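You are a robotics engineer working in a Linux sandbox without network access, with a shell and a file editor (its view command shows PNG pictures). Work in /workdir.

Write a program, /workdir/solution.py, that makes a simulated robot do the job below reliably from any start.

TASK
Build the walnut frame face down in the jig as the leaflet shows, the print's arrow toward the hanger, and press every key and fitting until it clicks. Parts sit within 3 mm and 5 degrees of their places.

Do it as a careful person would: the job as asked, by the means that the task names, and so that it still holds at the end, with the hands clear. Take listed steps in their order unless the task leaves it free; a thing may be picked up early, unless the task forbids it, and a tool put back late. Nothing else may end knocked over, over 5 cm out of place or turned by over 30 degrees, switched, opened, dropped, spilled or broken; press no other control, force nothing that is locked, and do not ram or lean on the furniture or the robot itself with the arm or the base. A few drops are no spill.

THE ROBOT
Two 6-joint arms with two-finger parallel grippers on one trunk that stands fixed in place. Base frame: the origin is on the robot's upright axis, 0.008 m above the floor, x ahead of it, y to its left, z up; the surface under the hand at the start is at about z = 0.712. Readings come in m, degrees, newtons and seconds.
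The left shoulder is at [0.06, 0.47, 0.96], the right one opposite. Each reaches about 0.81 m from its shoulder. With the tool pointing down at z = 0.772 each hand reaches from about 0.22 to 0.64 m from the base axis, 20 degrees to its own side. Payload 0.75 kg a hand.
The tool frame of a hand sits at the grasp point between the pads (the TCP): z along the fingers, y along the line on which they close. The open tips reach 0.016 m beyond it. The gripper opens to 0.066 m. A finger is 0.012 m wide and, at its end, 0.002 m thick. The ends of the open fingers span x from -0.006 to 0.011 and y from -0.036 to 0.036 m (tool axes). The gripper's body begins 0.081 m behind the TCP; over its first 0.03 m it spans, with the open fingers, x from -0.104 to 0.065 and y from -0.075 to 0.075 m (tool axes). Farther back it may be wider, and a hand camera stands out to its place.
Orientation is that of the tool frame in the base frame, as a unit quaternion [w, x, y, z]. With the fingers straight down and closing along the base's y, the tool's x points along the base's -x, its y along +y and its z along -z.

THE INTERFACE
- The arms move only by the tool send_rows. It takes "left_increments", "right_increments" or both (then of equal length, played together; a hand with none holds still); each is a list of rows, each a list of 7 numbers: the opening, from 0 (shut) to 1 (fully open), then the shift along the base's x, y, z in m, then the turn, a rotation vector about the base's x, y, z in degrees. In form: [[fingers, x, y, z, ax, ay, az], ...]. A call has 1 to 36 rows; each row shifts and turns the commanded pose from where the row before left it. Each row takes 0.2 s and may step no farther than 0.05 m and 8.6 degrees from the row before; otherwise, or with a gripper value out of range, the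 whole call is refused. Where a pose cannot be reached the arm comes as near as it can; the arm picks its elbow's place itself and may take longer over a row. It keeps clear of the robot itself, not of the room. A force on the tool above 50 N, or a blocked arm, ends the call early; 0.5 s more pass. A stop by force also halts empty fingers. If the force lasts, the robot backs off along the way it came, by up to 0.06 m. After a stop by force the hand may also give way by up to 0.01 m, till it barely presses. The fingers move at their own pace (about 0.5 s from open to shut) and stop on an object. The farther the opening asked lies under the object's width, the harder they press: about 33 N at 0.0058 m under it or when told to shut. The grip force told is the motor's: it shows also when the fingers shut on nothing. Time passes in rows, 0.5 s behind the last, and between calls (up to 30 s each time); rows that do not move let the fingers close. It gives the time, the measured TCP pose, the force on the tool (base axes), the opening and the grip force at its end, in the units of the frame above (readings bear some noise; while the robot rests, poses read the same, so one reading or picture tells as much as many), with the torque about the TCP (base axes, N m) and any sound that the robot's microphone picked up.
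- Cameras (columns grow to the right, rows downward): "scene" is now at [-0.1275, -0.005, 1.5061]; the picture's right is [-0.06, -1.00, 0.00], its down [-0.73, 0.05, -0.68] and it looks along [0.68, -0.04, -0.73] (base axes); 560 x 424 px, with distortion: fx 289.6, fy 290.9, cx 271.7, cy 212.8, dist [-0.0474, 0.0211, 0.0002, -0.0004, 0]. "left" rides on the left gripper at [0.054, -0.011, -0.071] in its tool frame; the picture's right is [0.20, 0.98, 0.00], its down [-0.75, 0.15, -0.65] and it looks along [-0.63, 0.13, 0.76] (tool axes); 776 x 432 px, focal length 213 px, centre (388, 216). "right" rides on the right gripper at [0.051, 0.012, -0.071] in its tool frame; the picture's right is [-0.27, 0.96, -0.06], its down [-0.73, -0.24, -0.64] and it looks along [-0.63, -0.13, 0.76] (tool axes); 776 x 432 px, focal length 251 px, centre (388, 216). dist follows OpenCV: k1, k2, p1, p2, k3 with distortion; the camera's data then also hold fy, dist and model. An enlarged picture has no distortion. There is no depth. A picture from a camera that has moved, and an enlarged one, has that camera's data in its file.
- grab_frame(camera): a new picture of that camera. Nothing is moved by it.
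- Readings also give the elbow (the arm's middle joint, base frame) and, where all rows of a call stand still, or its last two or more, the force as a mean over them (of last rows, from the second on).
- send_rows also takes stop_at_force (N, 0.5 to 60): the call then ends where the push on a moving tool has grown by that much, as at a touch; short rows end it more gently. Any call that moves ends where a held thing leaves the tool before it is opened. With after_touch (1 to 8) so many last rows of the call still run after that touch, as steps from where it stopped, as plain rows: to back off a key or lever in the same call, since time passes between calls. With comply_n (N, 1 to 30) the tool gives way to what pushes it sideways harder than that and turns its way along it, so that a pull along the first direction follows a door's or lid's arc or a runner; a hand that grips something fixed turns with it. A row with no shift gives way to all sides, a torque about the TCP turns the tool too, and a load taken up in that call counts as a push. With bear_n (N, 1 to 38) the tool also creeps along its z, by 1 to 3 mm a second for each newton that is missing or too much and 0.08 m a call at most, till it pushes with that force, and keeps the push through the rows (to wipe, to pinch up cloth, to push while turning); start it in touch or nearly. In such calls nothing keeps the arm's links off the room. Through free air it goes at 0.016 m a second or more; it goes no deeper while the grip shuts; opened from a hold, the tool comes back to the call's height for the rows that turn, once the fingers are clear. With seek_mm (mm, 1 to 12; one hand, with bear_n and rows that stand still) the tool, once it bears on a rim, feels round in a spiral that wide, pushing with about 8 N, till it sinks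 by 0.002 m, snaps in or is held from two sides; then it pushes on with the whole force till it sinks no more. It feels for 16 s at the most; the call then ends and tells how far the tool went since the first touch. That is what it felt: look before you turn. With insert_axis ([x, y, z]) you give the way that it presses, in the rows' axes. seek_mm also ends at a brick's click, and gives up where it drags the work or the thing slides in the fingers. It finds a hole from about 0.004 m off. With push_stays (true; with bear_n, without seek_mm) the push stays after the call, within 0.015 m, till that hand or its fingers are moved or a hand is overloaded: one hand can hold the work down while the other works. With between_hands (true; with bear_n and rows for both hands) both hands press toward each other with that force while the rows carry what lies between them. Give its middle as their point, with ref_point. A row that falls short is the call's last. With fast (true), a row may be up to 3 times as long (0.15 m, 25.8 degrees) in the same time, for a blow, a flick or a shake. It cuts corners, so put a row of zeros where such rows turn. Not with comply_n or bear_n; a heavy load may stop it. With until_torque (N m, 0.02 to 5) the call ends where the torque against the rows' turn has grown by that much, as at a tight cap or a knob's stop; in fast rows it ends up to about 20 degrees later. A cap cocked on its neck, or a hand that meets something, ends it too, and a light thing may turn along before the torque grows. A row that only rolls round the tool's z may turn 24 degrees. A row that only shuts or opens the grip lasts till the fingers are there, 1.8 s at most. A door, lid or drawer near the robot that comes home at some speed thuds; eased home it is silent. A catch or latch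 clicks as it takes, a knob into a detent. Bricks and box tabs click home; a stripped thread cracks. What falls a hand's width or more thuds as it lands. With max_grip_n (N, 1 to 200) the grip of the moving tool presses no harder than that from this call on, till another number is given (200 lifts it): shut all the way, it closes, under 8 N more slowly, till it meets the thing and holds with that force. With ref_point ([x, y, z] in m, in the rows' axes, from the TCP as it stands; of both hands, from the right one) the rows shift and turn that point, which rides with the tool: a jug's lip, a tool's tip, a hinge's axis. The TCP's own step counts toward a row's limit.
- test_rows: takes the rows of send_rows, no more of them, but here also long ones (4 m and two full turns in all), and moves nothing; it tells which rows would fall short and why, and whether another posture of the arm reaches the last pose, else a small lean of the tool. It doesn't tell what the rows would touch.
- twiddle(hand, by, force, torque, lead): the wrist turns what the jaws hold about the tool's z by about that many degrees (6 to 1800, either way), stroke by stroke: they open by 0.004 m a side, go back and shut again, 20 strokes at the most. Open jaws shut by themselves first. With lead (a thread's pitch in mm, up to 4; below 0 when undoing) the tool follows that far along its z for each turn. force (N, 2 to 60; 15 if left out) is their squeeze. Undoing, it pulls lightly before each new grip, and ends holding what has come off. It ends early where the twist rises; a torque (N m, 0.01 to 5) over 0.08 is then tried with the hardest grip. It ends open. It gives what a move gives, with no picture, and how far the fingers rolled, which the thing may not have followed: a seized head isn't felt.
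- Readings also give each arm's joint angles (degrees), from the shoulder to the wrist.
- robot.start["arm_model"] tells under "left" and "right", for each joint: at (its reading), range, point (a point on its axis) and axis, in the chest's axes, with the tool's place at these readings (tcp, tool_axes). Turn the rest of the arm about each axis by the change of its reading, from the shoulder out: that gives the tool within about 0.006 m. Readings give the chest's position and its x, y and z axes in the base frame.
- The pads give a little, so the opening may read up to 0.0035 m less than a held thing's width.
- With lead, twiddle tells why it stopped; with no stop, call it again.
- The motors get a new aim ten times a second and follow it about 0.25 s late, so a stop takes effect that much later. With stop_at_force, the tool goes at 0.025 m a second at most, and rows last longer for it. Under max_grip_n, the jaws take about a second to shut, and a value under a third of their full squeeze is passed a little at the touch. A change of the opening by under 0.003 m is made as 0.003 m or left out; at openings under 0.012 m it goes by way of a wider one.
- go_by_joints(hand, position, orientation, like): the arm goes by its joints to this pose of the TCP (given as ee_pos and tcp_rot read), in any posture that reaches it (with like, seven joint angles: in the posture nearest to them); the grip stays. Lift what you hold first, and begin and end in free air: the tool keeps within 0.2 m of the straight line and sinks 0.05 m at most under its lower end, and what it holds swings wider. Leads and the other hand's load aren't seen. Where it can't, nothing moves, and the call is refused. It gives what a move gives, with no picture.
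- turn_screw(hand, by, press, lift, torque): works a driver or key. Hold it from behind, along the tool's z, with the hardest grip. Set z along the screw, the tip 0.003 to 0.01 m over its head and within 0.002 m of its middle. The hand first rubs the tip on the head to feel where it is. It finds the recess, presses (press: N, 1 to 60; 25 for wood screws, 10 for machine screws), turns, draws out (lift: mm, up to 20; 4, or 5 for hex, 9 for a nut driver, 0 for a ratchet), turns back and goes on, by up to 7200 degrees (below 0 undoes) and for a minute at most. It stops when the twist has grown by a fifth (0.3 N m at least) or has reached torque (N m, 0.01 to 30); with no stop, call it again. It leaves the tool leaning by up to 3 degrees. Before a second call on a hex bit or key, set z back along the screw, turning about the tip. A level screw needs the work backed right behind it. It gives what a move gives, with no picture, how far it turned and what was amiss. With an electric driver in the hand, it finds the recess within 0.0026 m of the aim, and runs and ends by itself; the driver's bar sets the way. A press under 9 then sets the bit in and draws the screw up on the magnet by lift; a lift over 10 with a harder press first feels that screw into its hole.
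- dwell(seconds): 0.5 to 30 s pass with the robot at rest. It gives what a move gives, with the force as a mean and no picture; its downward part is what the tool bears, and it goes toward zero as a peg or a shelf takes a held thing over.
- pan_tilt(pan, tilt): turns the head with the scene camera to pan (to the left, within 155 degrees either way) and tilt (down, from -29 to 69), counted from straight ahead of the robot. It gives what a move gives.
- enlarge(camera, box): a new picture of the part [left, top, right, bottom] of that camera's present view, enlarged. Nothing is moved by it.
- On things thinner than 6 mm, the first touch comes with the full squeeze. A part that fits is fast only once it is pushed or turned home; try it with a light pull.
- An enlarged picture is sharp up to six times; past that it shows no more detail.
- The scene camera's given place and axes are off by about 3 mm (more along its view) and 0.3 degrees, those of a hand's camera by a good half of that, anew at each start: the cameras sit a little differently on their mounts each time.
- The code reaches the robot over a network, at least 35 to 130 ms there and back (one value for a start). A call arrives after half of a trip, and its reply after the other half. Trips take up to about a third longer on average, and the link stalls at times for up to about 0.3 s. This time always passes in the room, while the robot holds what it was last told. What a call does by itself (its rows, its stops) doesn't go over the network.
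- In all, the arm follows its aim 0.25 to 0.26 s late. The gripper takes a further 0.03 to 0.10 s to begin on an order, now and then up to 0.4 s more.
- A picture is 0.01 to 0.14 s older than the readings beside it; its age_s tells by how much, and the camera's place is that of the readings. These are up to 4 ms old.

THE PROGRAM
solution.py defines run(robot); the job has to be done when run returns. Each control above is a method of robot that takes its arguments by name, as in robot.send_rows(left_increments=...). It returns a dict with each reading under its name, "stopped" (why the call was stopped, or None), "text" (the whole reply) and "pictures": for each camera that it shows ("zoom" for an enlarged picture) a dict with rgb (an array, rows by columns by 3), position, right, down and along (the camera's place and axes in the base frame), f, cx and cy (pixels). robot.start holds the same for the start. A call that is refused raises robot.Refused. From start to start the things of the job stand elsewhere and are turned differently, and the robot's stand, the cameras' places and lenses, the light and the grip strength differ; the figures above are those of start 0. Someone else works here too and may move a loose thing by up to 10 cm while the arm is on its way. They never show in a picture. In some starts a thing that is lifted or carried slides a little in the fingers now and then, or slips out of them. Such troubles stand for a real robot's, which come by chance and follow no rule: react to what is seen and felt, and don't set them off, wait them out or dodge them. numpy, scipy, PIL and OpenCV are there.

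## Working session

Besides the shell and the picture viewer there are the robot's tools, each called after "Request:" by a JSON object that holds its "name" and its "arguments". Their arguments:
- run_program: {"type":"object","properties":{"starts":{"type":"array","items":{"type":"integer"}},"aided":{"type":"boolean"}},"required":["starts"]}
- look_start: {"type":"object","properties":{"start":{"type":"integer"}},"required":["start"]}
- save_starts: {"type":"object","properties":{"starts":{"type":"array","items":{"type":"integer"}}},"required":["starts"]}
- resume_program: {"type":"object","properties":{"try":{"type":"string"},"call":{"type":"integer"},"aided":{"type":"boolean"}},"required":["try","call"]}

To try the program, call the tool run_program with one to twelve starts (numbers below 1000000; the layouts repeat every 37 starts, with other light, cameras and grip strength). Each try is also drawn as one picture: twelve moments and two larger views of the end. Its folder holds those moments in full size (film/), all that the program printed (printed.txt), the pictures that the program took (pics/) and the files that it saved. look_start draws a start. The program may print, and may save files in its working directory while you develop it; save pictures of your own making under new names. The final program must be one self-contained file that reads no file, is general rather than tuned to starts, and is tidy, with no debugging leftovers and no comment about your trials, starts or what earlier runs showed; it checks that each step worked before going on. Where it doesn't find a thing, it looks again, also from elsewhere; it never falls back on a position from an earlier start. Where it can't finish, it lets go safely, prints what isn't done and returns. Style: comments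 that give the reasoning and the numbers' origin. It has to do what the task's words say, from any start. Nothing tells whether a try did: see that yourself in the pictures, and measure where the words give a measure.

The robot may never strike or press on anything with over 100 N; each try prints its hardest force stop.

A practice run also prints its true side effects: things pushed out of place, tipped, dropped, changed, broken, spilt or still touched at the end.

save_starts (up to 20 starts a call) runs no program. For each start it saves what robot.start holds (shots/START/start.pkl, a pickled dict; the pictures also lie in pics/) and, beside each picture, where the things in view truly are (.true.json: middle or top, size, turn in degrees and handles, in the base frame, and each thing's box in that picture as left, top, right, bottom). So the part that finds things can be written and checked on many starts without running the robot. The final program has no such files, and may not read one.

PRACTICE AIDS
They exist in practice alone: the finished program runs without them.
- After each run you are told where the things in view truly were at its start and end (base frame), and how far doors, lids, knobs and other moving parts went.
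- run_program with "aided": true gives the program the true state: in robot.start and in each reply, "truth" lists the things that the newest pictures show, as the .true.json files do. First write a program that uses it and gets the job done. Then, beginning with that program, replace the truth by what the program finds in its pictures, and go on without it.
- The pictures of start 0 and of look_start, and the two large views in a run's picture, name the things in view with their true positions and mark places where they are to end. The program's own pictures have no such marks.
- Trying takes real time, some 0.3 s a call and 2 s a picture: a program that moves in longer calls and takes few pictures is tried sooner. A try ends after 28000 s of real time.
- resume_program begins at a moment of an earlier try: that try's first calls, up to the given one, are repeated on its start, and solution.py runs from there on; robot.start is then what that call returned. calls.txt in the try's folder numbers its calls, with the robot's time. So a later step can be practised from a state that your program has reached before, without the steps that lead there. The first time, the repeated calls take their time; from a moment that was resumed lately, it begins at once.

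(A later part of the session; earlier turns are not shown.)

```bash
cd /workdir && sed -n 800,1230p solution.py
```

```text
        for pull in np.arange(0, 0.3, 0.01):
            q = self.reach(shift(way * pull) @ T)
            if q is not None and self.deck_room(q) > 5 * MM:
                return shift(way * pull) @ T
        raise Trouble(f"a pose is out of the {self.side} arm's reach")

    def room(self, q, skip=()):
        """The room around the hand, its load and the forearm at these joint angles."""
        T, joints, _ = self.chain.links(q)
        movers = [hand_at(T, max(self.opening, self.width))] + ([self.held.at(T @ self.held.T)] if self.held else [])
        return min(self.bench.room(movers, skip), self.forearm_room(joints), self.deck_room(q))

    def deck_room(self, q):
        """The robot judges its distance from the deck by the readings, not by where the hand truly is."""
        return hand_at(self.nominal.tool(q), WIDEST).gap(self.bench.deck)

    def forearm_room(self, joints):
        points = np.linspace(joints[2], joints[4], 12)      # its axis; it is 0.04 m in radius at most
        return min((b.distance(points, 0.07).min() for b in self.bench.bodies), default=0.07) - 0.04

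    def line(self, T, q=None, step=0.015):
        """Joint angles along the straight way to T, from q or from where the arm is."""
        q = self.joints if q is None else q
        start = self.chain.tool(q)
        change = difference(inv(self.trim) @ T, start)
        path = []
        for share in np.linspace(0, 1, 2 + int(max(norm(change[:3]) / step, norm(change[3:]) / (7 * DEG))))[1:]:
            q = self.chain.solve(nudged(start, share * change), q)
            if q is None or (q < self.chain.low).any() or (q > self.chain.high).any():
                raise Trouble(f"a straight move is out of the {self.side} arm's reach")
            path.append(q)
        return path

    def is_clear(self, path, margin):
        for a, b in zip(path, path[1:]):
            count = 2 + int(np.abs(b - a) @ (0.7, 0.7, 0.45, 0.25, 0.25, 0.12) / 0.035)     # lever arms in m
            if any(self.room(q) < margin for q in np.linspace(a, b, count)[1:]):
                return False
        return True

    def route(self, goal):
        """Up, across and down to these joint angles, as low as leaves 2 cm of room on the way across."""
        here = self.joints

        def climb(q, height, pull):
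            P = self.chain.tool(q)
            rise = max(0.02, self.bench.table + height - P[2, 3])
            path = [q]
            for up, inward in ((rise / 2, 0), (rise, 0)) + ((rise, pull),) * (pull > 0):
                way = EZ * up + unit((self.shoulder - P[:3, 3]) * (1, 1, 0)) * inward
                path += self.line(self.within_reach(shift(way) @ P), path[-1], 0.038)
            return path

        # Where the wrist has far to turn, a long load swings low, and the shoulder has to lift it farther.
        for (pull, arch), height in itertools.product(((0, 0), (0.12, 0), (0, 15), (0, 30)), np.arange(0.06, 0.43, 0.04)):
            try:
                up, down = climb(here, height, pull), climb(goal, height, pull)
            except Trouble:
                continue
            for path in (up, down) if arch else ():
                path.append(path[-1] - np.eye(6)[1] * arch * DEG)
            if self.is_clear([up[-1], down[-1]], 0.02) and all(self.is_clear(p, min(0.006, self.room(p[0]) - MM)) for p in (up, down)):
                return up[1:] + down[::-1]
        raise Trouble(f"the {self.side} arm has no clear way")

    # ----- moving

    def rows(self, commands, step):
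        """Rows that take the command through these joint angles, by straight lines in joint space."""
        rows, T = [], self.nominal.tool(self.command)
        for goal in commands:
            start = self.command
            speed = np.array([self.nominal.jacobian(q)[1] @ (goal - start) for q in np.linspace(start, goal, 5)])
            n = 1 + int(max(norm(speed[:, :3]).max() / step, norm(speed[:, 3:]).max() / (8.2 * DEG)))
            for q in np.linspace(start, goal, n + 1)[1:]:
                T, before = self.nominal.tool(q), T
                change = difference(T, before)
                rows.append([self.opening / WIDEST, *change[:3].tolist(), *(change[3:] / DEG).tolist()])
            self.command = goal
        return rows

    def still(self, count):
        return [[self.opening / WIDEST, 0, 0, 0, 0, 0, 0]] * count

    def send(self, rows, **options):
        for first in range(0, len(rows), 36):
            reply = self.link.call("send_rows", **{self.side + "_increments": rows[first:first + 36]}, **options)
            if reply["stopped"]:
                break
        return reply

    def follow(self, path, push=None, step=0.04):
        """Move the joints through path, leading each by its play so that it comes to rest on the goal.
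        With push (N, base axes) the tool is taken to be in touch with something, and bears on it so."""
        before, command, commands = self.joints, self.command, []
        load = 0 if push is None else self.jacobian(TIP)[:3].T @ push / self.STIFFNESS
        for goal in path:
            # A joint that is within 0.2 mm of its goal is best left well inside its play.
            way = np.sign(goal - before) * (np.abs(goal - before) > np.radians([0.02, 0.02, 0.03, 0.06, 0.06, 0.3]))
            way[1] = way[1] or (0.75 if push is None else 1)
            lead = way * self.PLAY - self.SAG + load
            if np.abs(before + lead - command).max() > DEG:
                commands.append(command + 0.9 * (before + lead - command))      # first take up the play
            command, before = goal + lead, goal
            commands.append(command)
        rows = self.rows(commands, step)
        reply = self.send(rows + self.still(1))
        if reply["stopped"] or any(float(short) > 0.012 for short in re.findall(r"short by ([\d.]+) m", reply["text"])):
            self.command, self.samples = self.joints - self.SAG, 0
            raise Trouble(f"the {self.side} arm was stopped: {reply['stopped'] or 'out of reach'}")
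        if push is None:
            # What is missed is partly jitter, and partly stays at this posture: take the mean over the moves.
            self.samples = 1 if len(rows) > 8 else self.samples + 1
            missed = np.clip(before - self.joints, -4 * DEG, 4 * DEG) * (1, way[1] == 1, 1, 1, 1, 1)
            self.command = self.command - missed / min(self.samples + 0.3, 3)
        return reply

    def travel(self, T, opening=None):
        """Go by a clear way to T, or as near as is in reach. The fingers take up the new opening once they have risen clear."""
        self.aim, old, new = T, self.opening, self.opening if opening is None else min(opening, WIDEST)
        if new != old and self.room(self.joints) < 0.028:
            self.rise(0.025)
        self.trim, self.opening = np.eye(4), new
        self.follow(self.route(self.reach(self.within_reach(T))))

    def straight(self, T, push=None, step=0.015):
        return self.follow(self.line(T, step=step), push)

    def through(self, poses):
        """Slowly through these poses, in light touch with something."""
        path = [self.joints]
        for T in poses:
            path += self.line(T, path[-1], 0.006)
        self.follow(path[1:], 0 * EZ)

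    def jacobian(self, point):
        here, J = self.chain.jacobian(self.joints)
        J[:3] += cross(J[3:].T, here[:3, :3] @ point).T
        return J

    def miss(self, T, point):
        """How far a point of the tool frame is from where the pose T would put it."""
        return difference(T @ shift(point), self.pose @ shift(point))

    def small_step(self, twist, point):
        """The joints' turns for a small move, which gives up some tilt and height rather than cross the shoulder's play."""
        W = 1 / np.diag(spread(0.2, 0.6, 0.6, 0.25))
        A, b = np.r_[self.jacobian(point) * W[:, None], np.eye(6) / (1.5 * DEG)], np.r_[W * twist, np.zeros(6)]
        step = np.linalg.lstsq(A, b)[0]
        if step[1] < 0 or twist[2] >= 0:
            step = np.insert(np.linalg.lstsq(np.delete(A, 1, 1), b)[0], 1, 0)
        return step

    def lower_to(self, T, point=TIP, within=1.5 * MM, tries=2):
        """Come down on T through free air; returns what is still missed. More than 15 N is no friction, but a thing in the way."""
        self.straight(T)
        for _ in range(tries):
            miss = self.miss(T, point)
            if (norm(miss[:2]) < within and miss[2] > -1.5 * MM) or self.reading("force")[2] > 15:
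                break
            self.follow([self.joints + self.small_step(miss, point)])
        return self.miss(T, point)

    def rub(self, offsets, force, point=TIP):
        """Bear down with this force and slide through these level offsets from where the tool is."""
        q = self.joints
        return self.follow([q + self.small_step(np.r_[offset[:2], 0, 0, 0, 0], point) for offset in offsets], -force * EZ)

    def rise(self, height):
        self.straight(self.within_reach(shift(height * EZ) @ self.pose))

    def park(self):
        """Beside the bench, out of the scene camera's view and of the other arm's way."""
        T = pose(tool_axes(self.sign * 30, 0), (0.25, self.sign * 0.58, 1.02))
        if norm(self.pose[:3, 3] - T[:3, 3]) > 0.07:
            self.travel(T, None if self.held else WIDEST)

    def grip(self, opening, **options):
        self.opening = float(np.clip(opening, 0, WIDEST))
        self.send(self.still(3), **options)
        return self.width

    # ----- seeing

    def look(self, at=None, radius=0.03):
        """A picture by the hand's camera: all of its view, or enlarged about a point."""
        box = None
        if at is not None:
            whole = View(self.lens, self.pose, self.mount)
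            ring = whole.project(at + radius * np.r_[np.eye(3), -np.eye(3)])
            half = whole.size * np.clip((np.ptp(ring, axis=0) / whole.size).max(), 0.2, 1) / 2
            middle = np.clip((ring.min(0) + ring.max(0)) / 2, half, whole.size - half)
            box = np.r_[middle - half, middle + half]
        return View(self.link.picture(self.side, box), self.pose, self.mount, self.side)

    def look_sharply(self):
        """All of the hand camera's view, from four enlarged tiles."""
        size = View(self.lens).size
        view = stitched([self.link.picture(self.side, np.r_[corner, np.add(corner, 0.52)] * np.tile(size, 2))
                         for corner in itertools.product((0, 0.48), repeat=2)])
        view.T, view.mount, view.hand = self.pose, self.mount, self.side
        return view

    def riders(self):
        """What moves with the camera and shows in its pictures: the fingers, then any load."""
        return [Body("fingers", finger_shape(self.width), np.eye(4), self.side)] + ([self.held] if self.held else [])


def hand_at(T, opening, oversize=5):
    return Body("hand", hand_shape(round(opening, 3), oversize), T)


def tool_axes(heading, lean, roll=0.0, sway=0.0):
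    """Fingers down, leaning so that they point toward heading, swayed to its left and rolled (degrees)."""
    return rot(EZ * heading * DEG) @ rot(EX * sway * DEG) @ rot(-EY * lean * DEG) @ DOWN @ rot(EZ * roll * DEG)


# ---------------------------------------------------------------------------------------------
# The bench: what is known of it, and how things are found on it.
# ---------------------------------------------------------------------------------------------

LOOSE = {"long": 2, "short": 2, "hanger": 1, "key": 4, "button": 4, "buffer": 2}
SHEETS = ["pane", "mount", "print", "backing"]      # in the order of the leaflet's steps 4 to 7
ROUND = ("button", "buffer")
# How each material differs from the table's top, which cancels a camera's gain and colour cast:
# the ranges of log brightness, red - green and yellow - blue.
RANGES = {"table": ((-0.75, 0.3), (-0.06, 0.06), (-0.09, 0.09)),
          "ply": ((-0.15, 0.8), (0.15, 0.48), (0.2, 0.58)),
          "ply in any light": ((-1.2, 0.8), (0.15, 0.48), (0.2, 0.58)),
          "walnut": ((-1.2, 0.1), (0.22, 0.68), (0.08, 0.55)),
          "brass": ((-1.2, 1.0), (0.03, 0.65), (0.52, 2.5)),
          "black": ((-2.5, -0.27), (-0.02, 0.26), (-0.2, 0.12)),
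          "white": ((0.12, 1.3), (-0.02, 0.28), (-0.2, 0.14))}
# For each kind: its material, and the height (mm) and outline by which it is sought from above.
STAMPS = {"jig": ("ply", DIM["plate_z"], box((-120, 120), (-145, 145), (0,))[[0, 1, 3, 2], :2]),
          "leaflet": ("white", 0, [(0, -210), (12, -210), (12, 210), (0, 210)]),
          "long": ("walnut", 24, [(-114, 0), (114, 0), (90, 24), (-90, 24)]),
          "short": ("walnut", 24, [(-89, 0), (89, 0), (65, 24), (-65, 24)]),
          "hanger": ("brass", 9, [(-22, -6), (22, -6), (22, 6), (-22, 6)]),
          "key": ("brass", 7, lathe([(8, 0)])[:, :2]),
          "button": ("black", 6, lathe([(13, 0)])[:, :2]),
          "buffer": ("white", 12, lathe([(7, 0)])[:, :2])}
ENOUGH = 0.72       # the match that a part must reach; a corner of some larger thing can get two thirds
# The other faces that a part can fall on, as turns in degrees.
FACES = {"key": ((90, 0, 0), (0, 90, 0)), "button": ((90, 0, 0),), "buffer": ((90, 0, 0), (180, 0, 0)),
         "hanger": ((90, 0, 0), (-90, 0, 0), (180, 0, 0)), "long": (), "short": ()}
UPRIGHT = (0, 0, 0)


def resting(shape, face):
    """The pose in which a shape lies on this face, with its middle over the origin."""
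    T = turn(np.radians(face))
    return shift(-np.r_[apply(T, shape.centre)[:2], apply(T, shape.corners)[:, 2].min()]) @ T


def like(looks, material, table):
    low, high = np.array(RANGES[material]).T
    step = (looks - table) / (0.36, 1, 1)
    return ((step > low) & (step < high)).all(-1)


class Chart:
    """A view redrawn from straight above, true for things at one height."""

    def __init__(self, view, middle, half, z, cell=1.5 * MM):
        self.cell = cell
        x, y = np.meshgrid(*[np.arange(m - h, m + h, cell) for m, h in zip(middle, half)])
        self.points = np.dstack([x, y, np.full_like(x, z)])
        uv = np.clip(view.project(self.points), -1, 9999)
        self.seen = view.inside(uv)
        self.looks = opponent(cv2.blur(view.sample(uv), (3, 3)))

    def like(self, material, table):
        return (like(self.looks, material, table) & self.seen).astype(np.float32)

    def matches(self, likeness, outline, yaws, count, wanted=lambda x, y, yaw: True):
        """Where the outline is filled and a band around it is not: (score, x, y, yaw), best first."""
        r = int(norm(outline).max() / self.cell) + 6
        best, turned = np.full(likeness.shape, -1.0), np.zeros(likeness.shape)
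        for yaw in yaws:
            inside = np.zeros((2 * r + 1, 2 * r + 1), np.float32)
            corners = outline @ rot(EZ * yaw)[:2, :2].T / self.cell + r
            cv2.fillPoly(inside, [np.round(corners * 16).astype(np.int32)], 1, shift=4)
            band = cv2.dilate(inside, np.ones((9, 9))) - cv2.dilate(inside, np.ones((3, 3)))
            score = cv2.filter2D(likeness, -1, inside / inside.sum() - 0.6 * band / band.sum(), borderType=cv2.BORDER_CONSTANT)
            turned[score > best] = yaw
            best = np.maximum(best, score)
        out = []
        while len(out) < count and best.max() > 0.25:
            at = np.unravel_index(best.argmax(), best.shape)
            if wanted(*self.points[at][:2], turned[at]):
                out.append((best[at], *self.points[at][:2], turned[at]))
            cv2.circle(best, (int(at[1]), int(at[0])), int(0.013 / self.cell), -1, -1)
        return out


class Bench:
    def __init__(self):
        self.scale, self.table = 1.0, 0.72      # both only a first guess, until the arms have measured them
        self.bodies = []
        self.jig = self.rack = None
        self.snags = []     # where a hand stood, or was bound for, when something went wrong
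        # The robot's own deck, with the margin that test_rows shows the arms to keep from it.
        self.deck = Body("deck", Shape([Solid(box((0, 0.179), (-0.65, 0.65), (0.79, 0.85)), "unknown")], 0.01), np.eye(4))

    def make(self, kind, T):
        return Body(kind, make_shape(kind, self.scale), T)

    def of(self, *kinds):
        return [b for b in self.bodies if b.kind in kinds]

    def mm(self, *values):
        """Kit millimetres in metres."""
        return np.array(values, float).squeeze() * self.scale * MM

    def room(self, movers, skip=()):
        """The least room between these bodies and the bench or anything on it."""
        gaps = [apply(m.T, m.shape.corners)[:, 2].min() - self.table for m in movers]
        return min(gaps + [m.gap(b) for m in movers for b in self.bodies + [self.deck] if b not in skip])

    def snagged(self, T):
        """A cost for a tool's pose that is like one that has failed, so that the next try comes from another side."""
        return sum(5 * math.exp(-norm(difference(T, P)[3:]) / (25 * DEG)) for P in self.snags if math.dist(T[:3, 3], P[:3, 3]) < 0.035)

    def on_table(self, points, margin=-0.005):
        """The table's near and right edges are 0.235 and 0.47 m from the jig's middle; the kit ends 0.52 m to its left."""
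        local = apply(inv(self.jig.T), points)[..., :2]
        return ((local - margin > (-0.235, -0.47)) & (local < (0.33, 0.55))).all(-1)

    def rescale(self, factor):
        """Make everything larger about the jig's middle."""
        origin = self.jig.T[:3, 3].copy()
        self.scale *= factor
        self.table = origin[2] + factor * (self.table - origin[2])
        for body in self.of("jig", "rack", *LOOSE, *SHEETS):
            body.T = shift((factor - 1) * (body.T[:3, 3] - origin)) @ body.T
            body.shape = make_shape(body.kind, self.scale)

    def table_look(self, view, others=()):
        """The colour of the bare table in this view."""
        chart = Chart(view, (0.47, 0), (0.22, 0.45), self.table, 0.01)
        bare = chart.seen.ravel() & (view.cast(self.bodies + list(others), view.project(chart.points.reshape(-1, 3)))[1] == TABLE)
        return np.median(chart.looks.reshape(-1, 3)[bare if bare.sum() > 10 else slice(None)], 0)

    def settle(self, view, body, reach, others, yaws, free, crowded=True):
        """Fit a body that lies within reach of its pose, trying these further yaws. Returns the match: a third of it
        for the edges that show, and two thirds for how the body stands out."""
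        bodies = [b for b in self.bodies if b is not body] + [body, *others]
        middle, T0, tries = body.middle, body.T, []
        pixels = view.f / norm(middle - view.camera[:3, 3])
        for yaw in yaws:
            body.T = shift(middle) @ turn(EZ * yaw * DEG) @ shift(-middle) @ T0
            moves = [slide(view, [Edges(view, body, bodies if crowded or others else [body])], reach * pixels, max(1, round(pixels * 0.7 * MM)))]
            if len(yaws) == 1:
                moves.append(standout(view, body, bodies, reach))
            tries += [(score, shift(view.on_plane(view.project(middle) + move, middle[2]) - middle) @ body.T) for move, score in moves]
        results = []
        for _, body.T in sorted(tries, key=lambda t: -t[0])[:3]:
            share, count = fit([view], bodies, [body], [([body], free)], (max(5, pixels * 3 * MM), max(3, pixels * 1.2 * MM), 3))[body]
            results.append(((share * count / (count + 3) + 2 * standout(view, body, bodies)[1]) / 3, body.T))
        match, body.T = max(results, key=lambda r: r[0])
        return match

    def overlaps(self, body):
        points = apply(body.T, np.r_[body.shape.points, [s.centre for s in body.shape.solids]])
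        return any(b.distance(points).min() < -2.5 * MM or norm(b.middle - body.middle) < 9 * MM for b in self.bodies)

    def shows(self, view, body, others):
        """Whether the body lies on the table, mostly in sight, and has its material's colour where nothing known has it."""
        points, material = apply(body.T, body.shape.centre + 0.75 * (body.shape.probes - body.shape.centre)), STAMPS[body.kind][0]
        uv = view.project(points)
        depth, known, _ = view.cast([b for b in self.bodies if b.kind != "pane"] + list(others), uv)
        seen = view.inside(uv) & (depth > view.cast([body], uv)[0])
        alike = like(opponent(view.sample(uv[None]))[0], material, self.table_look(view, others)) & (known != MATERIALS.index(material))
        return self.on_table(points).all() and seen.mean() > 0.45 and alike[seen].mean() > 0.3

    def floor(self, x, y):
        """The height that a fallen thing would lie at here: the highest top of a larger thing within 4 mm."""
        column = np.c_[np.tile((x, y), (110, 1)), self.table + np.arange(110) * 0.5 * MM]
        solid = np.min([b.distance(column) for b in self.of("jig", "rack", "long", "short", *SHEETS)], 0) < 4.25 * MM
        return (column[solid, 2] - 4 * MM).max(initial=self.table)

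    def stamped(self, view, kind, level, others):
        """Where the kind's colour fills its outline, if it lies at this level: poses under its middle."""
        material, height, outline = STAMPS[kind]
        middle, half = (view.T[:2, 3], (0.35, 0.35)) if view.hand else (apply(self.jig.T, (0.05, 0.04, 0))[:2], (0.36, 0.56))
        chart, centre = Chart(view, middle, half, level + self.mm(height)), make_shape(kind, self.scale).centre
        table = self.table_look(view, others)
        # A colour that might also be the jig's, in shade, counts half.
        likeness = chart.like(material, table) * (1 - 0.5 * chart.like("ply", table)) * self.on_table(chart.points)
        yaws = {"long": range(0, 360, 4), "short": range(0, 360, 4), "hanger": range(0, 180, 10)}.get(kind, (0,))

        def unknown(x, y, yaw):
            point = apply(flat(x, y, level, yaw), centre)
            known = view.cast([b for b in self.bodies if b.kind != "pane"] + list(others), view.project([point]))[0][0]
            return known > apply(inv(view.camera), point)[2]

        found = chart.matches(likeness, self.mm(*outline), np.radians(yaws), 50, unknown)
        return [flat(*apply(flat(x, y, level, yaw), centre)[:2], level, yaw) for _, x, y, yaw in found]

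    def seek(self, view, kind, count, others=(), fallen=False):
        """Add up to count parts of a kind that show in the view and are not known yet; returns them.
        One that has fallen may lie on any face, and on top of other things."""
        spots, faces, free, scored = self.stamped(view, kind, self.table, others), [UPRIGHT], spread(4, 0.3, 0, 8), []
        shape = make_shape(kind, self.scale)
        if fallen:
            spots = [T for level in np.arange(5) * 0.01 for T in self.stamped(view, kind, self.table + level, others)]
            spots = [shift(rise * EZ) @ T for T in spots for rise in [self.floor(*T[:2, 3]) - T[2, 3]] if abs(rise) < 6 * MM]
            faces, free = [UPRIGHT, *FACES[kind]], spread(4, 0.04 * shape.radius / MM, 4, 8)
        for T, face in itertools.product(spots, faces):
            if not any(score > 0.9 and b.distance([T[:3, 3]])[0] < 3 * MM for score, _, b in scored):
                if kind in ("long", "short", "hanger"):     # the stamp has given its direction, to about 4 degrees
                    yaws = (0, 180) + (4, -4, 176, 184) * bool(view.hand)
                else:
                    yaws = range(0, 180 if kind == "key" else 360, 15) if kind == "key" or face[0] == 90 else (0,)
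                body = self.make(kind, T @ resting(shape, face))
                match = self.settle(view, body, 7 * MM, others, yaws, free, fallen)
                # One picture hardly tells a part's height, and most parts lie on the bare table.
                scored.append((match - 0.05 * (T[2, 3] > self.table + 3 * MM), match, body))
        found = []
        for score, match, body in sorted(scored, key=lambda s: -s[0]):
            sure = score > ENOUGH and (kind != "long" or match > 0.79)      # a short moulding fills 78 % of a long one's outline
            if sure and len(found) < count and not self.overlaps(body) and self.shows(view, body, others):
                self.bodies.append(body)
                found.append(body)
        return found

    def survey(self, view):
        """Find the jig, the leaflet, the rack with its sheets, and the loose parts in the scene's picture."""
        self.scale, self.bodies = 1.0, []
        table = self.table_look(view)
```

```bash
cd /workdir && sed -n 1230,1620p solution.py
```

```text
        table = self.table_look(view)

        def stamp(kind, middle, half, yaws, sizes, bare=0):
            material, height, outline = STAMPS[kind]
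            chart = Chart(view, middle, half, self.table + height * MM, 3 * MM)
            likeness = chart.like(material, table) - bare * chart.like("table", table)
            found = sum((chart.matches(likeness, np.array(outline) * size * MM, np.radians(yaws), 1) for size in sizes), [])
            if not found:
                raise Trouble(f"the {kind} was not seen")
            return [flat(x, y, self.table + height * MM, yaw) for _, x, y, yaw in found]

        jigs = [self.make("jig", T) for T in stamp("jig", (0.5, 0), (0.3, 0.4), range(-30, 31, 3), (0.88, 0.94, 1, 1.06, 1.12))]
        shares = [fit([view], [jig], [jig], [([jig], spread(30, 50, 0, 3))], (30, 20, 12, 6, 3))[jig][0] for jig in jigs]
        if max(shares) < 0.6:
            raise Trouble("the jig's edges were not seen")
        self.jig = jigs[np.argmax(shares)]
        # One picture can't tell a larger jig from a nearer one: set it on the table and scale it.
        eye, seen = view.camera[:3, 3], self.jig.T[:3, 3]
        self.scale = (eye[2] - self.table) / (eye[2] - seen[2] + DIM["plate_z"] * MM)
        self.jig = self.make("jig", pose(self.jig.T[:3, :3], eye + (seen - eye) * self.scale))
        # The leaflet is an A3 board that leans back by 30 degrees; its foot is a white strip behind bare table.
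        wedge = np.r_[box((0, 0.15), (-0.21, 0.21), (0,)), box((0.15,), (-0.21, 0.21), (0.26,))]
        foot = stamp("leaflet", apply(self.jig.T, 0.2 * EX), (0.12, 0.35), range(-21, 22), (1,), 2)[0]
        leaflet, tries = Body("leaflet", Shape([Solid(wedge, "white")], 5 * MM), foot), []
        self.bodies = [self.jig, leaflet]
        self.find_rack(view, table)
        for aside in np.linspace(-0.1, 0.1, 11):        # the foot leaves open where along it the board stands
            leaflet.T = foot @ shift(aside * EY)
            tries.append((fit([view], self.bodies, [leaflet], [([leaflet], spread(15, 0, 0, 2))], (24, 10, 4))[leaflet][0], leaflet.T))
        leaflet.T = max(tries, key=lambda t: t[0])[1]
        # The next station's label dispenser is built onto the same bench as the jig. This block, 6 mm oversize and
        # with 0.03 m in front for the label, only serves to keep the hands off it.
        block = box((-0.076, 0.069), (0.523, 0.655), (-0.02, 0.063))
        self.bodies.append(Body("dispenser", Shape([Solid(block, "unknown")], 0.01), self.jig.T))
        for kind, count in LOOSE.items():
            self.seek(view, kind, count)

    def sheet_in_slot(self, kind, aside=0.0, lean=3.2 * DEG):
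        """A sheet on its long edge, leaning back against its rail; the backing's studs face the robot."""
        toward = -1 if kind == "backing" else 1
        foot = self.mm((SHEETS.index(kind) - 1.5) * DIM["slot"] - 0.5, 0, DIM["rack_z"]) + aside * EY
        upright = pose(np.c_[EZ, -toward * EY, toward * EX], self.mm(-1.5 * toward, 0, DIM["sheet_x"]))
        return self.make(kind, self.rack.T @ pose(rot(EY * lean), foot) @ upright)

    def hanging(self, kind, aside):
        """Places, with their costs, by which a sheet in the rack is gripped. Where the arm is too short to come
        down upright, it leans, and the sheet hinges between the fingertips."""
        upright, hinge = self.sheet_in_slot(kind, aside, 0).T, shift(self.mm(DIM["sheet_x"] - BITE, 0, DIM["sheet_z"] / 2))
        axis = upright[:3, :3].T @ self.rack.T[:3, 1]
        return [(lean / 2.5, upright @ hinge @ turn(-axis * lean * DEG) @ inv(hinge)) for lean in range(0, 25, 3)]

    def find_rack(self, view, table):
        """The rack is found by its front rail, which stands clear, and then fitted together with its sheets."""
        chart = Chart(view, (0.5, 0), (0.3, 0.55), self.table + self.mm(12), 3 * MM)
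        apart = (self.jig.distance(chart.points.reshape(-1, 3)) > 0.015).reshape(chart.seen.shape)
        rail = self.mm((-8, -75), (8, -75), (8, 75), (-8, 75))
        for _, x, y, yaw in chart.matches(chart.like("ply in any light", table) * apart, rail, [yaw_of(self.jig.T)], 16):
            self.rack = self.make("rack", flat(x, y, self.table, yaw) @ shift(self.mm(66, 0, 0)))
            group = [self.rack] + [self.sheet_in_slot(kind) for kind in SHEETS]
            move, middle = slide(view, [Edges(view, b, group) for b in group], 30)[0], self.rack.middle
            for body in group:
                body.T = shift(view.on_plane(view.project(middle) + move, middle[2]) - middle) @ body.T
            match = fit([view], self.bodies + group, group, [(group, spread(5, 0.5, 0, 1))], (10, 4, 3))
            if np.mean([share for share, _ in match.values()]) > 0.68:      # one slot out of step, up to 0.6 still match
                self.bodies += group
                return
        raise Trouble("the rack with its four sheets was not seen")

    def sides(self):
        """Where the mouldings belong, going round: far, left, near, right."""
        return [self.jig.T @ turn(EZ * k * 90 * DEG) @ flat(self.mm(DIM["long" if k % 2 else "short"] / 2), 0, 0, 90 * DEG) for k in range(4)]


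# ---------------------------------------------------------------------------------------------
# Calibration. The motors' readings are off by degrees, so each arm first looks at the jig from
# several postures; the errors that explain these pictures are then built into its chain.
# ---------------------------------------------------------------------------------------------

# Short of the jig's middle and above it (m); the tool's lean, roll and sway (degrees); the opening (m).
# The first ones keep well away, since the hand may still be 5 cm from where it is read.
POSTURES = [(0.06, 0.2, 5, 0, 0, 0.066), (0.1, 0.18, 10, -60, 0, 0.05), (0.22, 0.1, 5, 100, 0, 0.066),
            (0.03, 0.08, 20, 75, 20, 0.025), (-0.02, 0.09, 30, 150, 0, 0.04), (0.08, 0.06, 5, 0, 0, 0.03),
            (0.03, 0.08, 20, -75, -20, 0.025), (0, 0.1, 25, -140, 0, 0.05), (0.2, 0.07, 0, -100, 0, 0.066)]
# How far each error of Chain.bent is expected to go.
LEEWAY = np.r_[np.radians([3, 1, 1, 4, 4, 4]), [12 * MM] * 3, [0.5 * DEG] * 3, [0.7 * MM] * 2, [0.5 * MM] * 3, [0.25 * DEG] * 3]


class Sighting:
    """One picture of the jig, and the tool's pose that it gives."""

    def __init__(self, arm):
        self.arm, self.q, self.view, self.fingers = arm, arm.joints, arm.look(), arm.riders()[0]

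    def match(self, search=False):
        bench, view = self.arm.bench, self.view
        view.T, view.mount = self.arm.chain.tool(self.q), self.arm.mount
        bodies = bench.bodies + [self.fingers]
        if search:
            aim_camera(view, bodies, [bench.jig] + bench.of("long", "short"), 60, (-7, -3.5, 0, 3.5, 7), (0.92, 1, 1.08))
        free = spread(15, 15, 4, 4)
        share, count = fit([view], bodies, [bench.jig], [([view], free)], (12, 8, 5, 3) if search else (8, 4, 3))[bench.jig]
        self.good = share > 0.68 and count > 100
        # On top of the picture's own doubt, the gears' backlash leaves 0.6 mm and 0.15 degrees.
        doubt = free @ np.linalg.inv(fit.information) @ free + spread(0.6, 0.6, 0.15, 0.15) ** 2
        self.weight = np.linalg.cholesky(np.linalg.inv(doubt)).T
        return self.good

    def scaled(self, factor):
        return shift((factor - 1) * (self.view.camera[:3, 3] - self.arm.bench.jig.T[:3, 3])) @ self.view.T


class Calibration:
    def __init__(self, bench, arms):
        self.bench, self.arms, self.sightings = bench, arms, []
        self.first_scale, self.errors = bench.scale, np.zeros((2, 20))

    def run(self):
        for arm in self.arms:
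            for posture in POSTURES:
                self.sight(arm, *posture)
            arm.park()
            self.seat_camera(arm)
        for _ in range(2):
            for sighting in self.sightings:
                sighting.match()
            self.solve()
        for arm in self.arms:
            if sum(s.good for s in self.sightings if s.arm is arm) < 5:
                raise Trouble(f"the {arm.side} camera did not show the jig often enough")

    def sight(self, arm, short, height, lean, roll, sway, opening):
        middle = self.bench.jig.T[:3, 3]
        out = unit((middle - arm.shoulder) * (1, 1, 0))
        short = min(short, (middle - arm.shoulder) @ out - 0.3)
        T = arm.within_reach(pose(tool_axes(math.atan2(out[1], out[0]) / DEG, lean, roll, sway), middle - short * out + height * EZ))
        while arm.room(arm.reach(T)) < 0.028:
            T = arm.within_reach(shift(0.02 * EZ) @ T)
        trusted = sum(s.good for s in self.sightings if s.arm is arm)
        if trusted < 2 and height < 0.15:
            T = arm.within_reach(shift(0.12 * EZ) @ T)
        arm.travel(T, opening)
        sighting = Sighting(arm)
        self.sightings.append(sighting)
        if (trusted > 2 and sighting.match()) or sighting.match(search=True):
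            self.solve()

    def seat_camera(self, arm):
        """The fingers show where the camera truly sits on the hand."""
        offsets = []
        for s in self.sightings:
            if s.arm is arm:
                probe = Body("fingers", s.fingers.shape, np.eye(4), arm.side)
                if fit([s.view], [probe], [probe], [([probe], spread(2, 2))], (12, 6, 3))[probe][0] > 0.5:
                    offsets.append(probe.T[:3, 3])
        if not offsets:
            raise Trouble(f"the {arm.side} camera did not show the fingers")
        arm.mount = shift(-np.median(offsets, 0)) @ arm.mount

    def solve(self):
        """Both arms' errors and the kit's scale, which the arms' known lengths give."""
        good = [s for s in self.sightings if s.good]

        def misfit(x):
            chains = {arm: arm.nominal.bent(e * LEEWAY) for arm, e in zip(self.arms, x[1:].reshape(2, 20))}
            factor = (1 + 0.015 * x[0]) * self.first_scale / self.bench.scale
            misses = np.array([s.weight @ difference(s.scaled(factor), chains[s.arm].tool(s.q)) for s in good])
            return np.r_[(misses / (1 + (norm(misses)[:, None] / 5) ** 2) ** 0.25).ravel(), x]     # wild ones count less

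        x = least_squares(misfit, np.r_[(self.bench.scale / self.first_scale - 1) / 0.015, self.errors.ravel()],
                          diff_step=None, ftol=1e-4, max_nfev=15).x
        factor = (1 + 0.015 * x[0]) * self.first_scale / self.bench.scale
        for s in self.sightings:
            s.view.T = s.scaled(factor)
        self.bench.rescale(factor)
        self.errors = x[1:].reshape(2, 20)
        for arm, errors in zip(self.arms, self.errors):
            arm.chain = arm.nominal.bent(errors * LEEWAY)


# ---------------------------------------------------------------------------------------------
# Grasps. The jig lies at the edge of both arms' reach, so the tool has to lean there, and a part
# must be taken with the lean that it will be set down with. The fingers always close level.
# ---------------------------------------------------------------------------------------------

# For each kind: the turns (degrees) that leave it the same; the twist that closing fingers take out;
# the places along it (mm); and the ways to span it: heading, width, the fingertips' y and z, and a cost.
MOULDING = ((0,), 10, (0, 25, -25, 45, -45, 60, -60), [(h, *span) for h in (0, 180) for span in ((30, 15, 6.5, 0), (24, 12, 17, 2))])
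HOLDS = {"long": MOULDING, "short": MOULDING,
         "key": ((0, 180), 34, (0,), ((0, 8.8, 0, 8.5, 0), (90, 13.6, 0, 8.5, 1.5))),
         "hanger": ((0,), 20, (0,), [(h, 44 if h % 180 else 12, 0, 5, h % 180 / 60) for h in (0, 90, 180, 270)]),
         "button": (range(0, 360, 15), 0, (0,), ((0, 24, 0, 5, 0),)),
         "buffer": (range(0, 360, 15), 0, (0,), ((0, 15, 0, 5, 0),))}
LEANS = (-40, -34, -27, -19, -10, 0, 10, 19, 27, 34, 40, 46)      # below 0, the camera is on the upper side


BITE = 12       # how far (mm) the fingers reach over a sheet's edge; the mount's border is 21 wide


class Grasp:
    """The tool's pose T in a part's frame, from its axes R and the fingertips' place."""

    def __init__(self, R, tip, width, cost):
        self.T, self.width, self.cost = pose(R, tip - R @ TIP), width, cost

    @functools.lru_cache(maxsize=64)
    def askew(self, twist, sway):
        pinch = shift(apply(self.T, TIP))
        return pinch @ turn(EZ * twist * DEG) @ turn(cross(self.T[:3, 1], EZ) * sway * DEG) @ inv(pinch) @ self.T


def grasps_of(bench, kind):
    _, _, places, spans = HOLDS[kind]
    return [Grasp(tool_axes(heading, lean), bench.mm(along, y, z), bench.mm(width), cost + ((lean + 4) / 25) ** 2 + (along / 35) ** 2)
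            for (heading, width, y, z, cost), lean, along in itertools.product(spans, LEANS, places)]


def turning_grasps(bench, part):
    """About the part's middle and from all sides: two of them that lean opposite ways turn it over."""
    return [Grasp(R, part.shape.centre + depth * MM * R[:, 2], bench.mm(width), 2 - depth)
            for (heading, width, *_), lean, depth in itertools.product(HOLDS[part.kind][3], range(-180, 180, 15), (1, -1.5))
            for R in [tool_axes(heading, lean)]]


def sheet_grasps(bench, edge):
    """By its faces, at the top (1) or bottom (-1) edge; off the middle, to stay clear of the moulding's stud."""
    grasps = []
    for flip, slant, along in itertools.product((1, -1), (0, 15, -15, 30, -30), (25, -25)):
        y, z = flip * EZ, rot(EZ * slant * DEG) @ (-edge * EX)
        tip = bench.mm(edge * (DIM["sheet_x"] - BITE), along, DIM["sheet_z"] / 2)
        grasps.append(Grasp(np.c_[cross(y, z), y, z], tip, bench.mm(DIM["sheet_z"]), (slant / 25) ** 2))
    return grasps


class Stance:
    """An arm's tool in a grasp of a part that is at place. The fingers may come at it askew by a twist and
    a sway (degrees), which they take out as they close."""

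    def __init__(self, arm, grasp, part, place, cost, twist=0, sway=0):
        self.arm, self.grasp, self.part, self.place, self.T = arm, grasp, part, place, place @ grasp.askew(twist, sway)
        self.span = grasp.width + 0.012 * (abs(twist) + abs(sway)) * DEG        # a finger is 0.012 m wide
        # A stretched arm is soft and steers badly; at 0.606 m from the shoulder, the wrist is at its end.
        stretch = math.dist(self.T[:3, 3] - 0.2 * self.T[:3, 2], arm.chain.points[1])
        cost, possible = cost + grasp.cost + 2 * bool(twist) + (twist / 14) ** 2 + 3 * bool(sway), stretch < 0.598
        if part.kind in LOOSE:      # the fingers must point downward, and neither may pass over the part
            cost += (self.T[2, 1] / (10 * DEG)) ** 2
            possible = possible and self.T[2, 2] < -0.5 and grasp.width * abs(sway) * DEG < 6 * MM
        self.cost = cost + (max(0, stretch - 0.52) / 0.037) ** 2 + arm.bench.snagged(self.T) if possible else math.inf

    def play(self):
        """How far each finger can stand off the part; 0 if the stance is not possible, with 4 mm of reach in hand."""
        arm, q = self.arm, self.arm.reach(self.T)
        if q is None or abs(q[5]) > 170 * DEG or arm.reach(shift(4 * MM * unit(self.T[:3, 3] - arm.shoulder)) @ self.T) is None:
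            return 0
        if arm.forearm_room(arm.chain.links(q)[1]) < 5 * MM or arm.deck_room(q) < 3 * MM:
            return 0
        if q[4] < 25 * DEG and abs(q[3]) > 80 * DEG:        # bent slightly upward, the wrist would flip over as the hand rises
            return 0
        for play, oversize, cramp in ((7 * MM, 5, 0), (3 * MM, 5, 1), (3 * MM, 0.5, 6)):
            self.cramp = cramp + 30 * (abs(q[5]) > 152 * DEG)       # the wrist should have some roll left for corrections
            hands = (hand_at(shift(h * EZ) @ self.T, self.span + 2 * play, oversize) for h in (0, 0.02))
            if all(arm.bench.room([hand], skip=[self.part]) > min(1.5, 1.5 * oversize) * MM for hand in hands):
                return play
        return 0


def stances(arms, grasps, part, places, skews=((0, 0),)):
    """For each arm and grasp, the stances within reach at these places (cost, pose), cheapest first."""
    places = [(cost, place @ turn(EZ * yaw * DEG)) for cost, place in places for yaw in HOLDS.get(part.kind, [(0,)])[0]]
    found = {}
    for arm, grasp in itertools.product(arms, grasps):
        options = (Stance(arm, grasp, part, place, cost, *skew) for cost, place in places for skew in skews)
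        found[arm, grasp] = sorted((s for s in options if s.cost < math.inf), key=lambda s: s.cost)
    return found


def best_pair(takes, leaves, limit=math.inf):
    """(cost, stance, stance) for taking and leaving with one arm and grasp; only (limit,) if none costs less."""
    best = (limit,)
    both = [(a, leaves[key]) for key, a in takes.items() if a and leaves.get(key)]
    for firsts, seconds in sorted(both, key=lambda pair: pair[0][0].cost + pair[1][0].cost):
        a = next((s for s in firsts if s.cost + seconds[0].cost < best[0] and s.play), None)
        b = a and next((s for s in seconds if s.cost + a.cost < best[0] and s.play), None)
        if b:
            best = min(best, (a.cost + b.cost + a.cramp + max(0, b.cramp - 1), a, b), key=lambda pair: pair[0])
    return best


def free_spots(bench, part, faces=(UPRIGHT,)):
    """Places (cost, pose) at which the part can rest for a while: on the empty jig, or on the table before it."""
    spots = [(x, y, -DIM["plate_z"]) for x in (-160, -190) for y in (0, 50, -50, 100, -100)]
    spots += [(x, y, -DIM["plate_z"]) for x in (-120, -60, -170) for y in (210, -210, 280, -280, 350, -350)]
    if part.kind in ("long", "short"):
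        spots = [(x, y, 0) for x in (-20, 0) for y in (0, 25, -25)] + spots
    yaws = (45, 135, 0, 90) if part.kind == "key" else range(0, 360, 360 if part.kind in ROUND else 30)
    turns = [turn(EZ * yaw * DEG) @ resting(part.shape, face) for face in faces for yaw in (yaws if face == UPRIGHT else range(45, 360, 90))]
    places = []
    for spot, T in itertools.product(spots, turns):
        T = bench.jig.T @ shift(bench.mm(*spot)) @ T
        there, lifted = part.at(T), part.at(shift(8 * MM * EZ) @ T)
        clear = lifted.gap(bench.jig) > 7 * MM and all(there.gap(b) > 0.012 for b in bench.bodies if b not in (part, bench.jig))
        if clear and bench.on_table(apply(T, part.shape.corners), 0.012).all():
            places.append((0.2 * len(places) / len(turns), T))      # they come in the order of preference
    return places


def flipped(shape):
    """The turn that stands a shape on its head; a key looks the same either way up."""
    return shift(shape.centre) @ turn(EX * math.pi) @ shift(-shape.centre)


def as_held(arm, places):
    """The best stance, or None, in which the arm can bring its load to one of these places without a new grasp."""
    tool = inv(arm.held.T)
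    options = stances([arm], [Grasp(tool[:3, :3], apply(tool, TIP), arm.width, 0)], arm.held, places)
    return (*best_pair(options, options), None)[1]


def next_leg(arms, part, places):
    """How to take the part and where to carry it: to one of its places, or else to a spot from which another
    grasp or the other arm can. Returns the cost, the stances to take and to leave it, and whether it is then there."""
    bench, twist = arms[0].bench, HOLDS[part.kind][1]
    tipped, usual = tilt_of(part.T) > 45 * DEG, grasps_of(bench, part.kind)
    grasps = usual + turning_grasps(bench, part) * tipped
    skews = list(itertools.product({0, twist / 2, -twist / 2, twist, -twist}, (0, 10, -10, 20, -20)))
    takes = stances(arms, grasps, part, [(0, part.T)] + [(0, part.T @ flipped(part.shape))] * (tipped and part.kind == "key"), skews)
    leaves = stances(arms, usual, part, places)
    least = [best_pair(s, s)[0] / 2 for s in (takes, leaves)]
    best, stops = (*best_pair(takes, leaves), True), []
    for cost, spot in free_spots(bench, part, (UPRIGHT, *FACES[part.kind] * tipped)):
        detour = 4 + cost       # the cost of a second grasp
        if best[0] <= sum(least) + detour:
            return best
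        stops.append(stances(arms, grasps, part, [(0, spot)]))
        first = best_pair(takes, stops[-1], best[0] - detour - least[1])
        second = best_pair(stops[-1], leaves, best[0] - detour - first[0]) if first[1:] else ()
        if second[1:]:
            best = (first[0] + second[0] + detour, *first[1:], False)
    if best[0] == math.inf:     # then by way of two spots
        lasts = [stop for stop in stops if best_pair(stop, leaves)[1:]]
        for stop in stops:
            first = best_pair(takes, stop, best[0] - 20)
            if first[1:] and any(best_pair(stop, last)[1:] for last in lasts):
                best = (first[0] + 20, *first[1:], False)
    return best


# ---------------------------------------------------------------------------------------------
# The job.
# ---------------------------------------------------------------------------------------------

class Worker:
    def __init__(self, robot):
        self.link, self.bench = Link(robot), Bench()
        self.arms = self.left, self.right = [Arm(self.link, self.bench, side) for side in ("left", "right")]
        self.lens = robot.start["pictures"]["scene"]
        self.frame = {}         # the mouldings in the jig, by the number of their side
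        self.mounted = []       # all parts that are in their places
        self.chosen = self.source = None    # the part in work, and where it was last taken from
        self.astray = None      # a part that was lost, and the arm that lost it
        self.shunned = []       # parts that no hand could get at
        self.sheet_way = ()     # the stances planned for the sheet in work
        self.eye = None         # the true pose of the head's camera

    def overview(self):
        """The whole bench from the head, in eight enlarged tiles, with both arms out of the way."""
        for arm in self.arms:
            arm.park()
        lens = self.lens
        centre, half = np.array([lens["cx"], lens["cy"]]), lens["f"] * np.array([0.2, 0.15])
        middles = [centre + lens["f"] * np.array([u, v]) for v in (-0.12, 0.14) for u in (-0.51, -0.17, 0.17, 0.51)]
        return stitched([self.link.picture("scene", np.r_[m - half, m + half]) for m in middles])

    def prepare(self):
        self.link.call("pan_tilt", pan=0, tilt=52)
        self.lens = self.link.picture("scene")
        view = self.overview()
        self.bench.survey(view)
        Calibration(self.bench, self.arms).run()
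        fit([view], self.bench.bodies, self.bench.of("jig", "rack", "long", "short"), [([view], spread(15, 15, 0.3, 0.3))], (25, 10, 3))
        self.eye = view.T
        self.review()
        # Parts that the head can't see are looked for now, so that nothing is set down on them.
        for kind, count in LOOSE.items():
            while len(self.bench.of(kind)) < count and self.search(kind):
                pass

    def review(self):
        """Look over the bench anew, and follow the loose parts that someone has moved."""
        bench, view = self.bench, self.overview()
        view.T = self.eye
```

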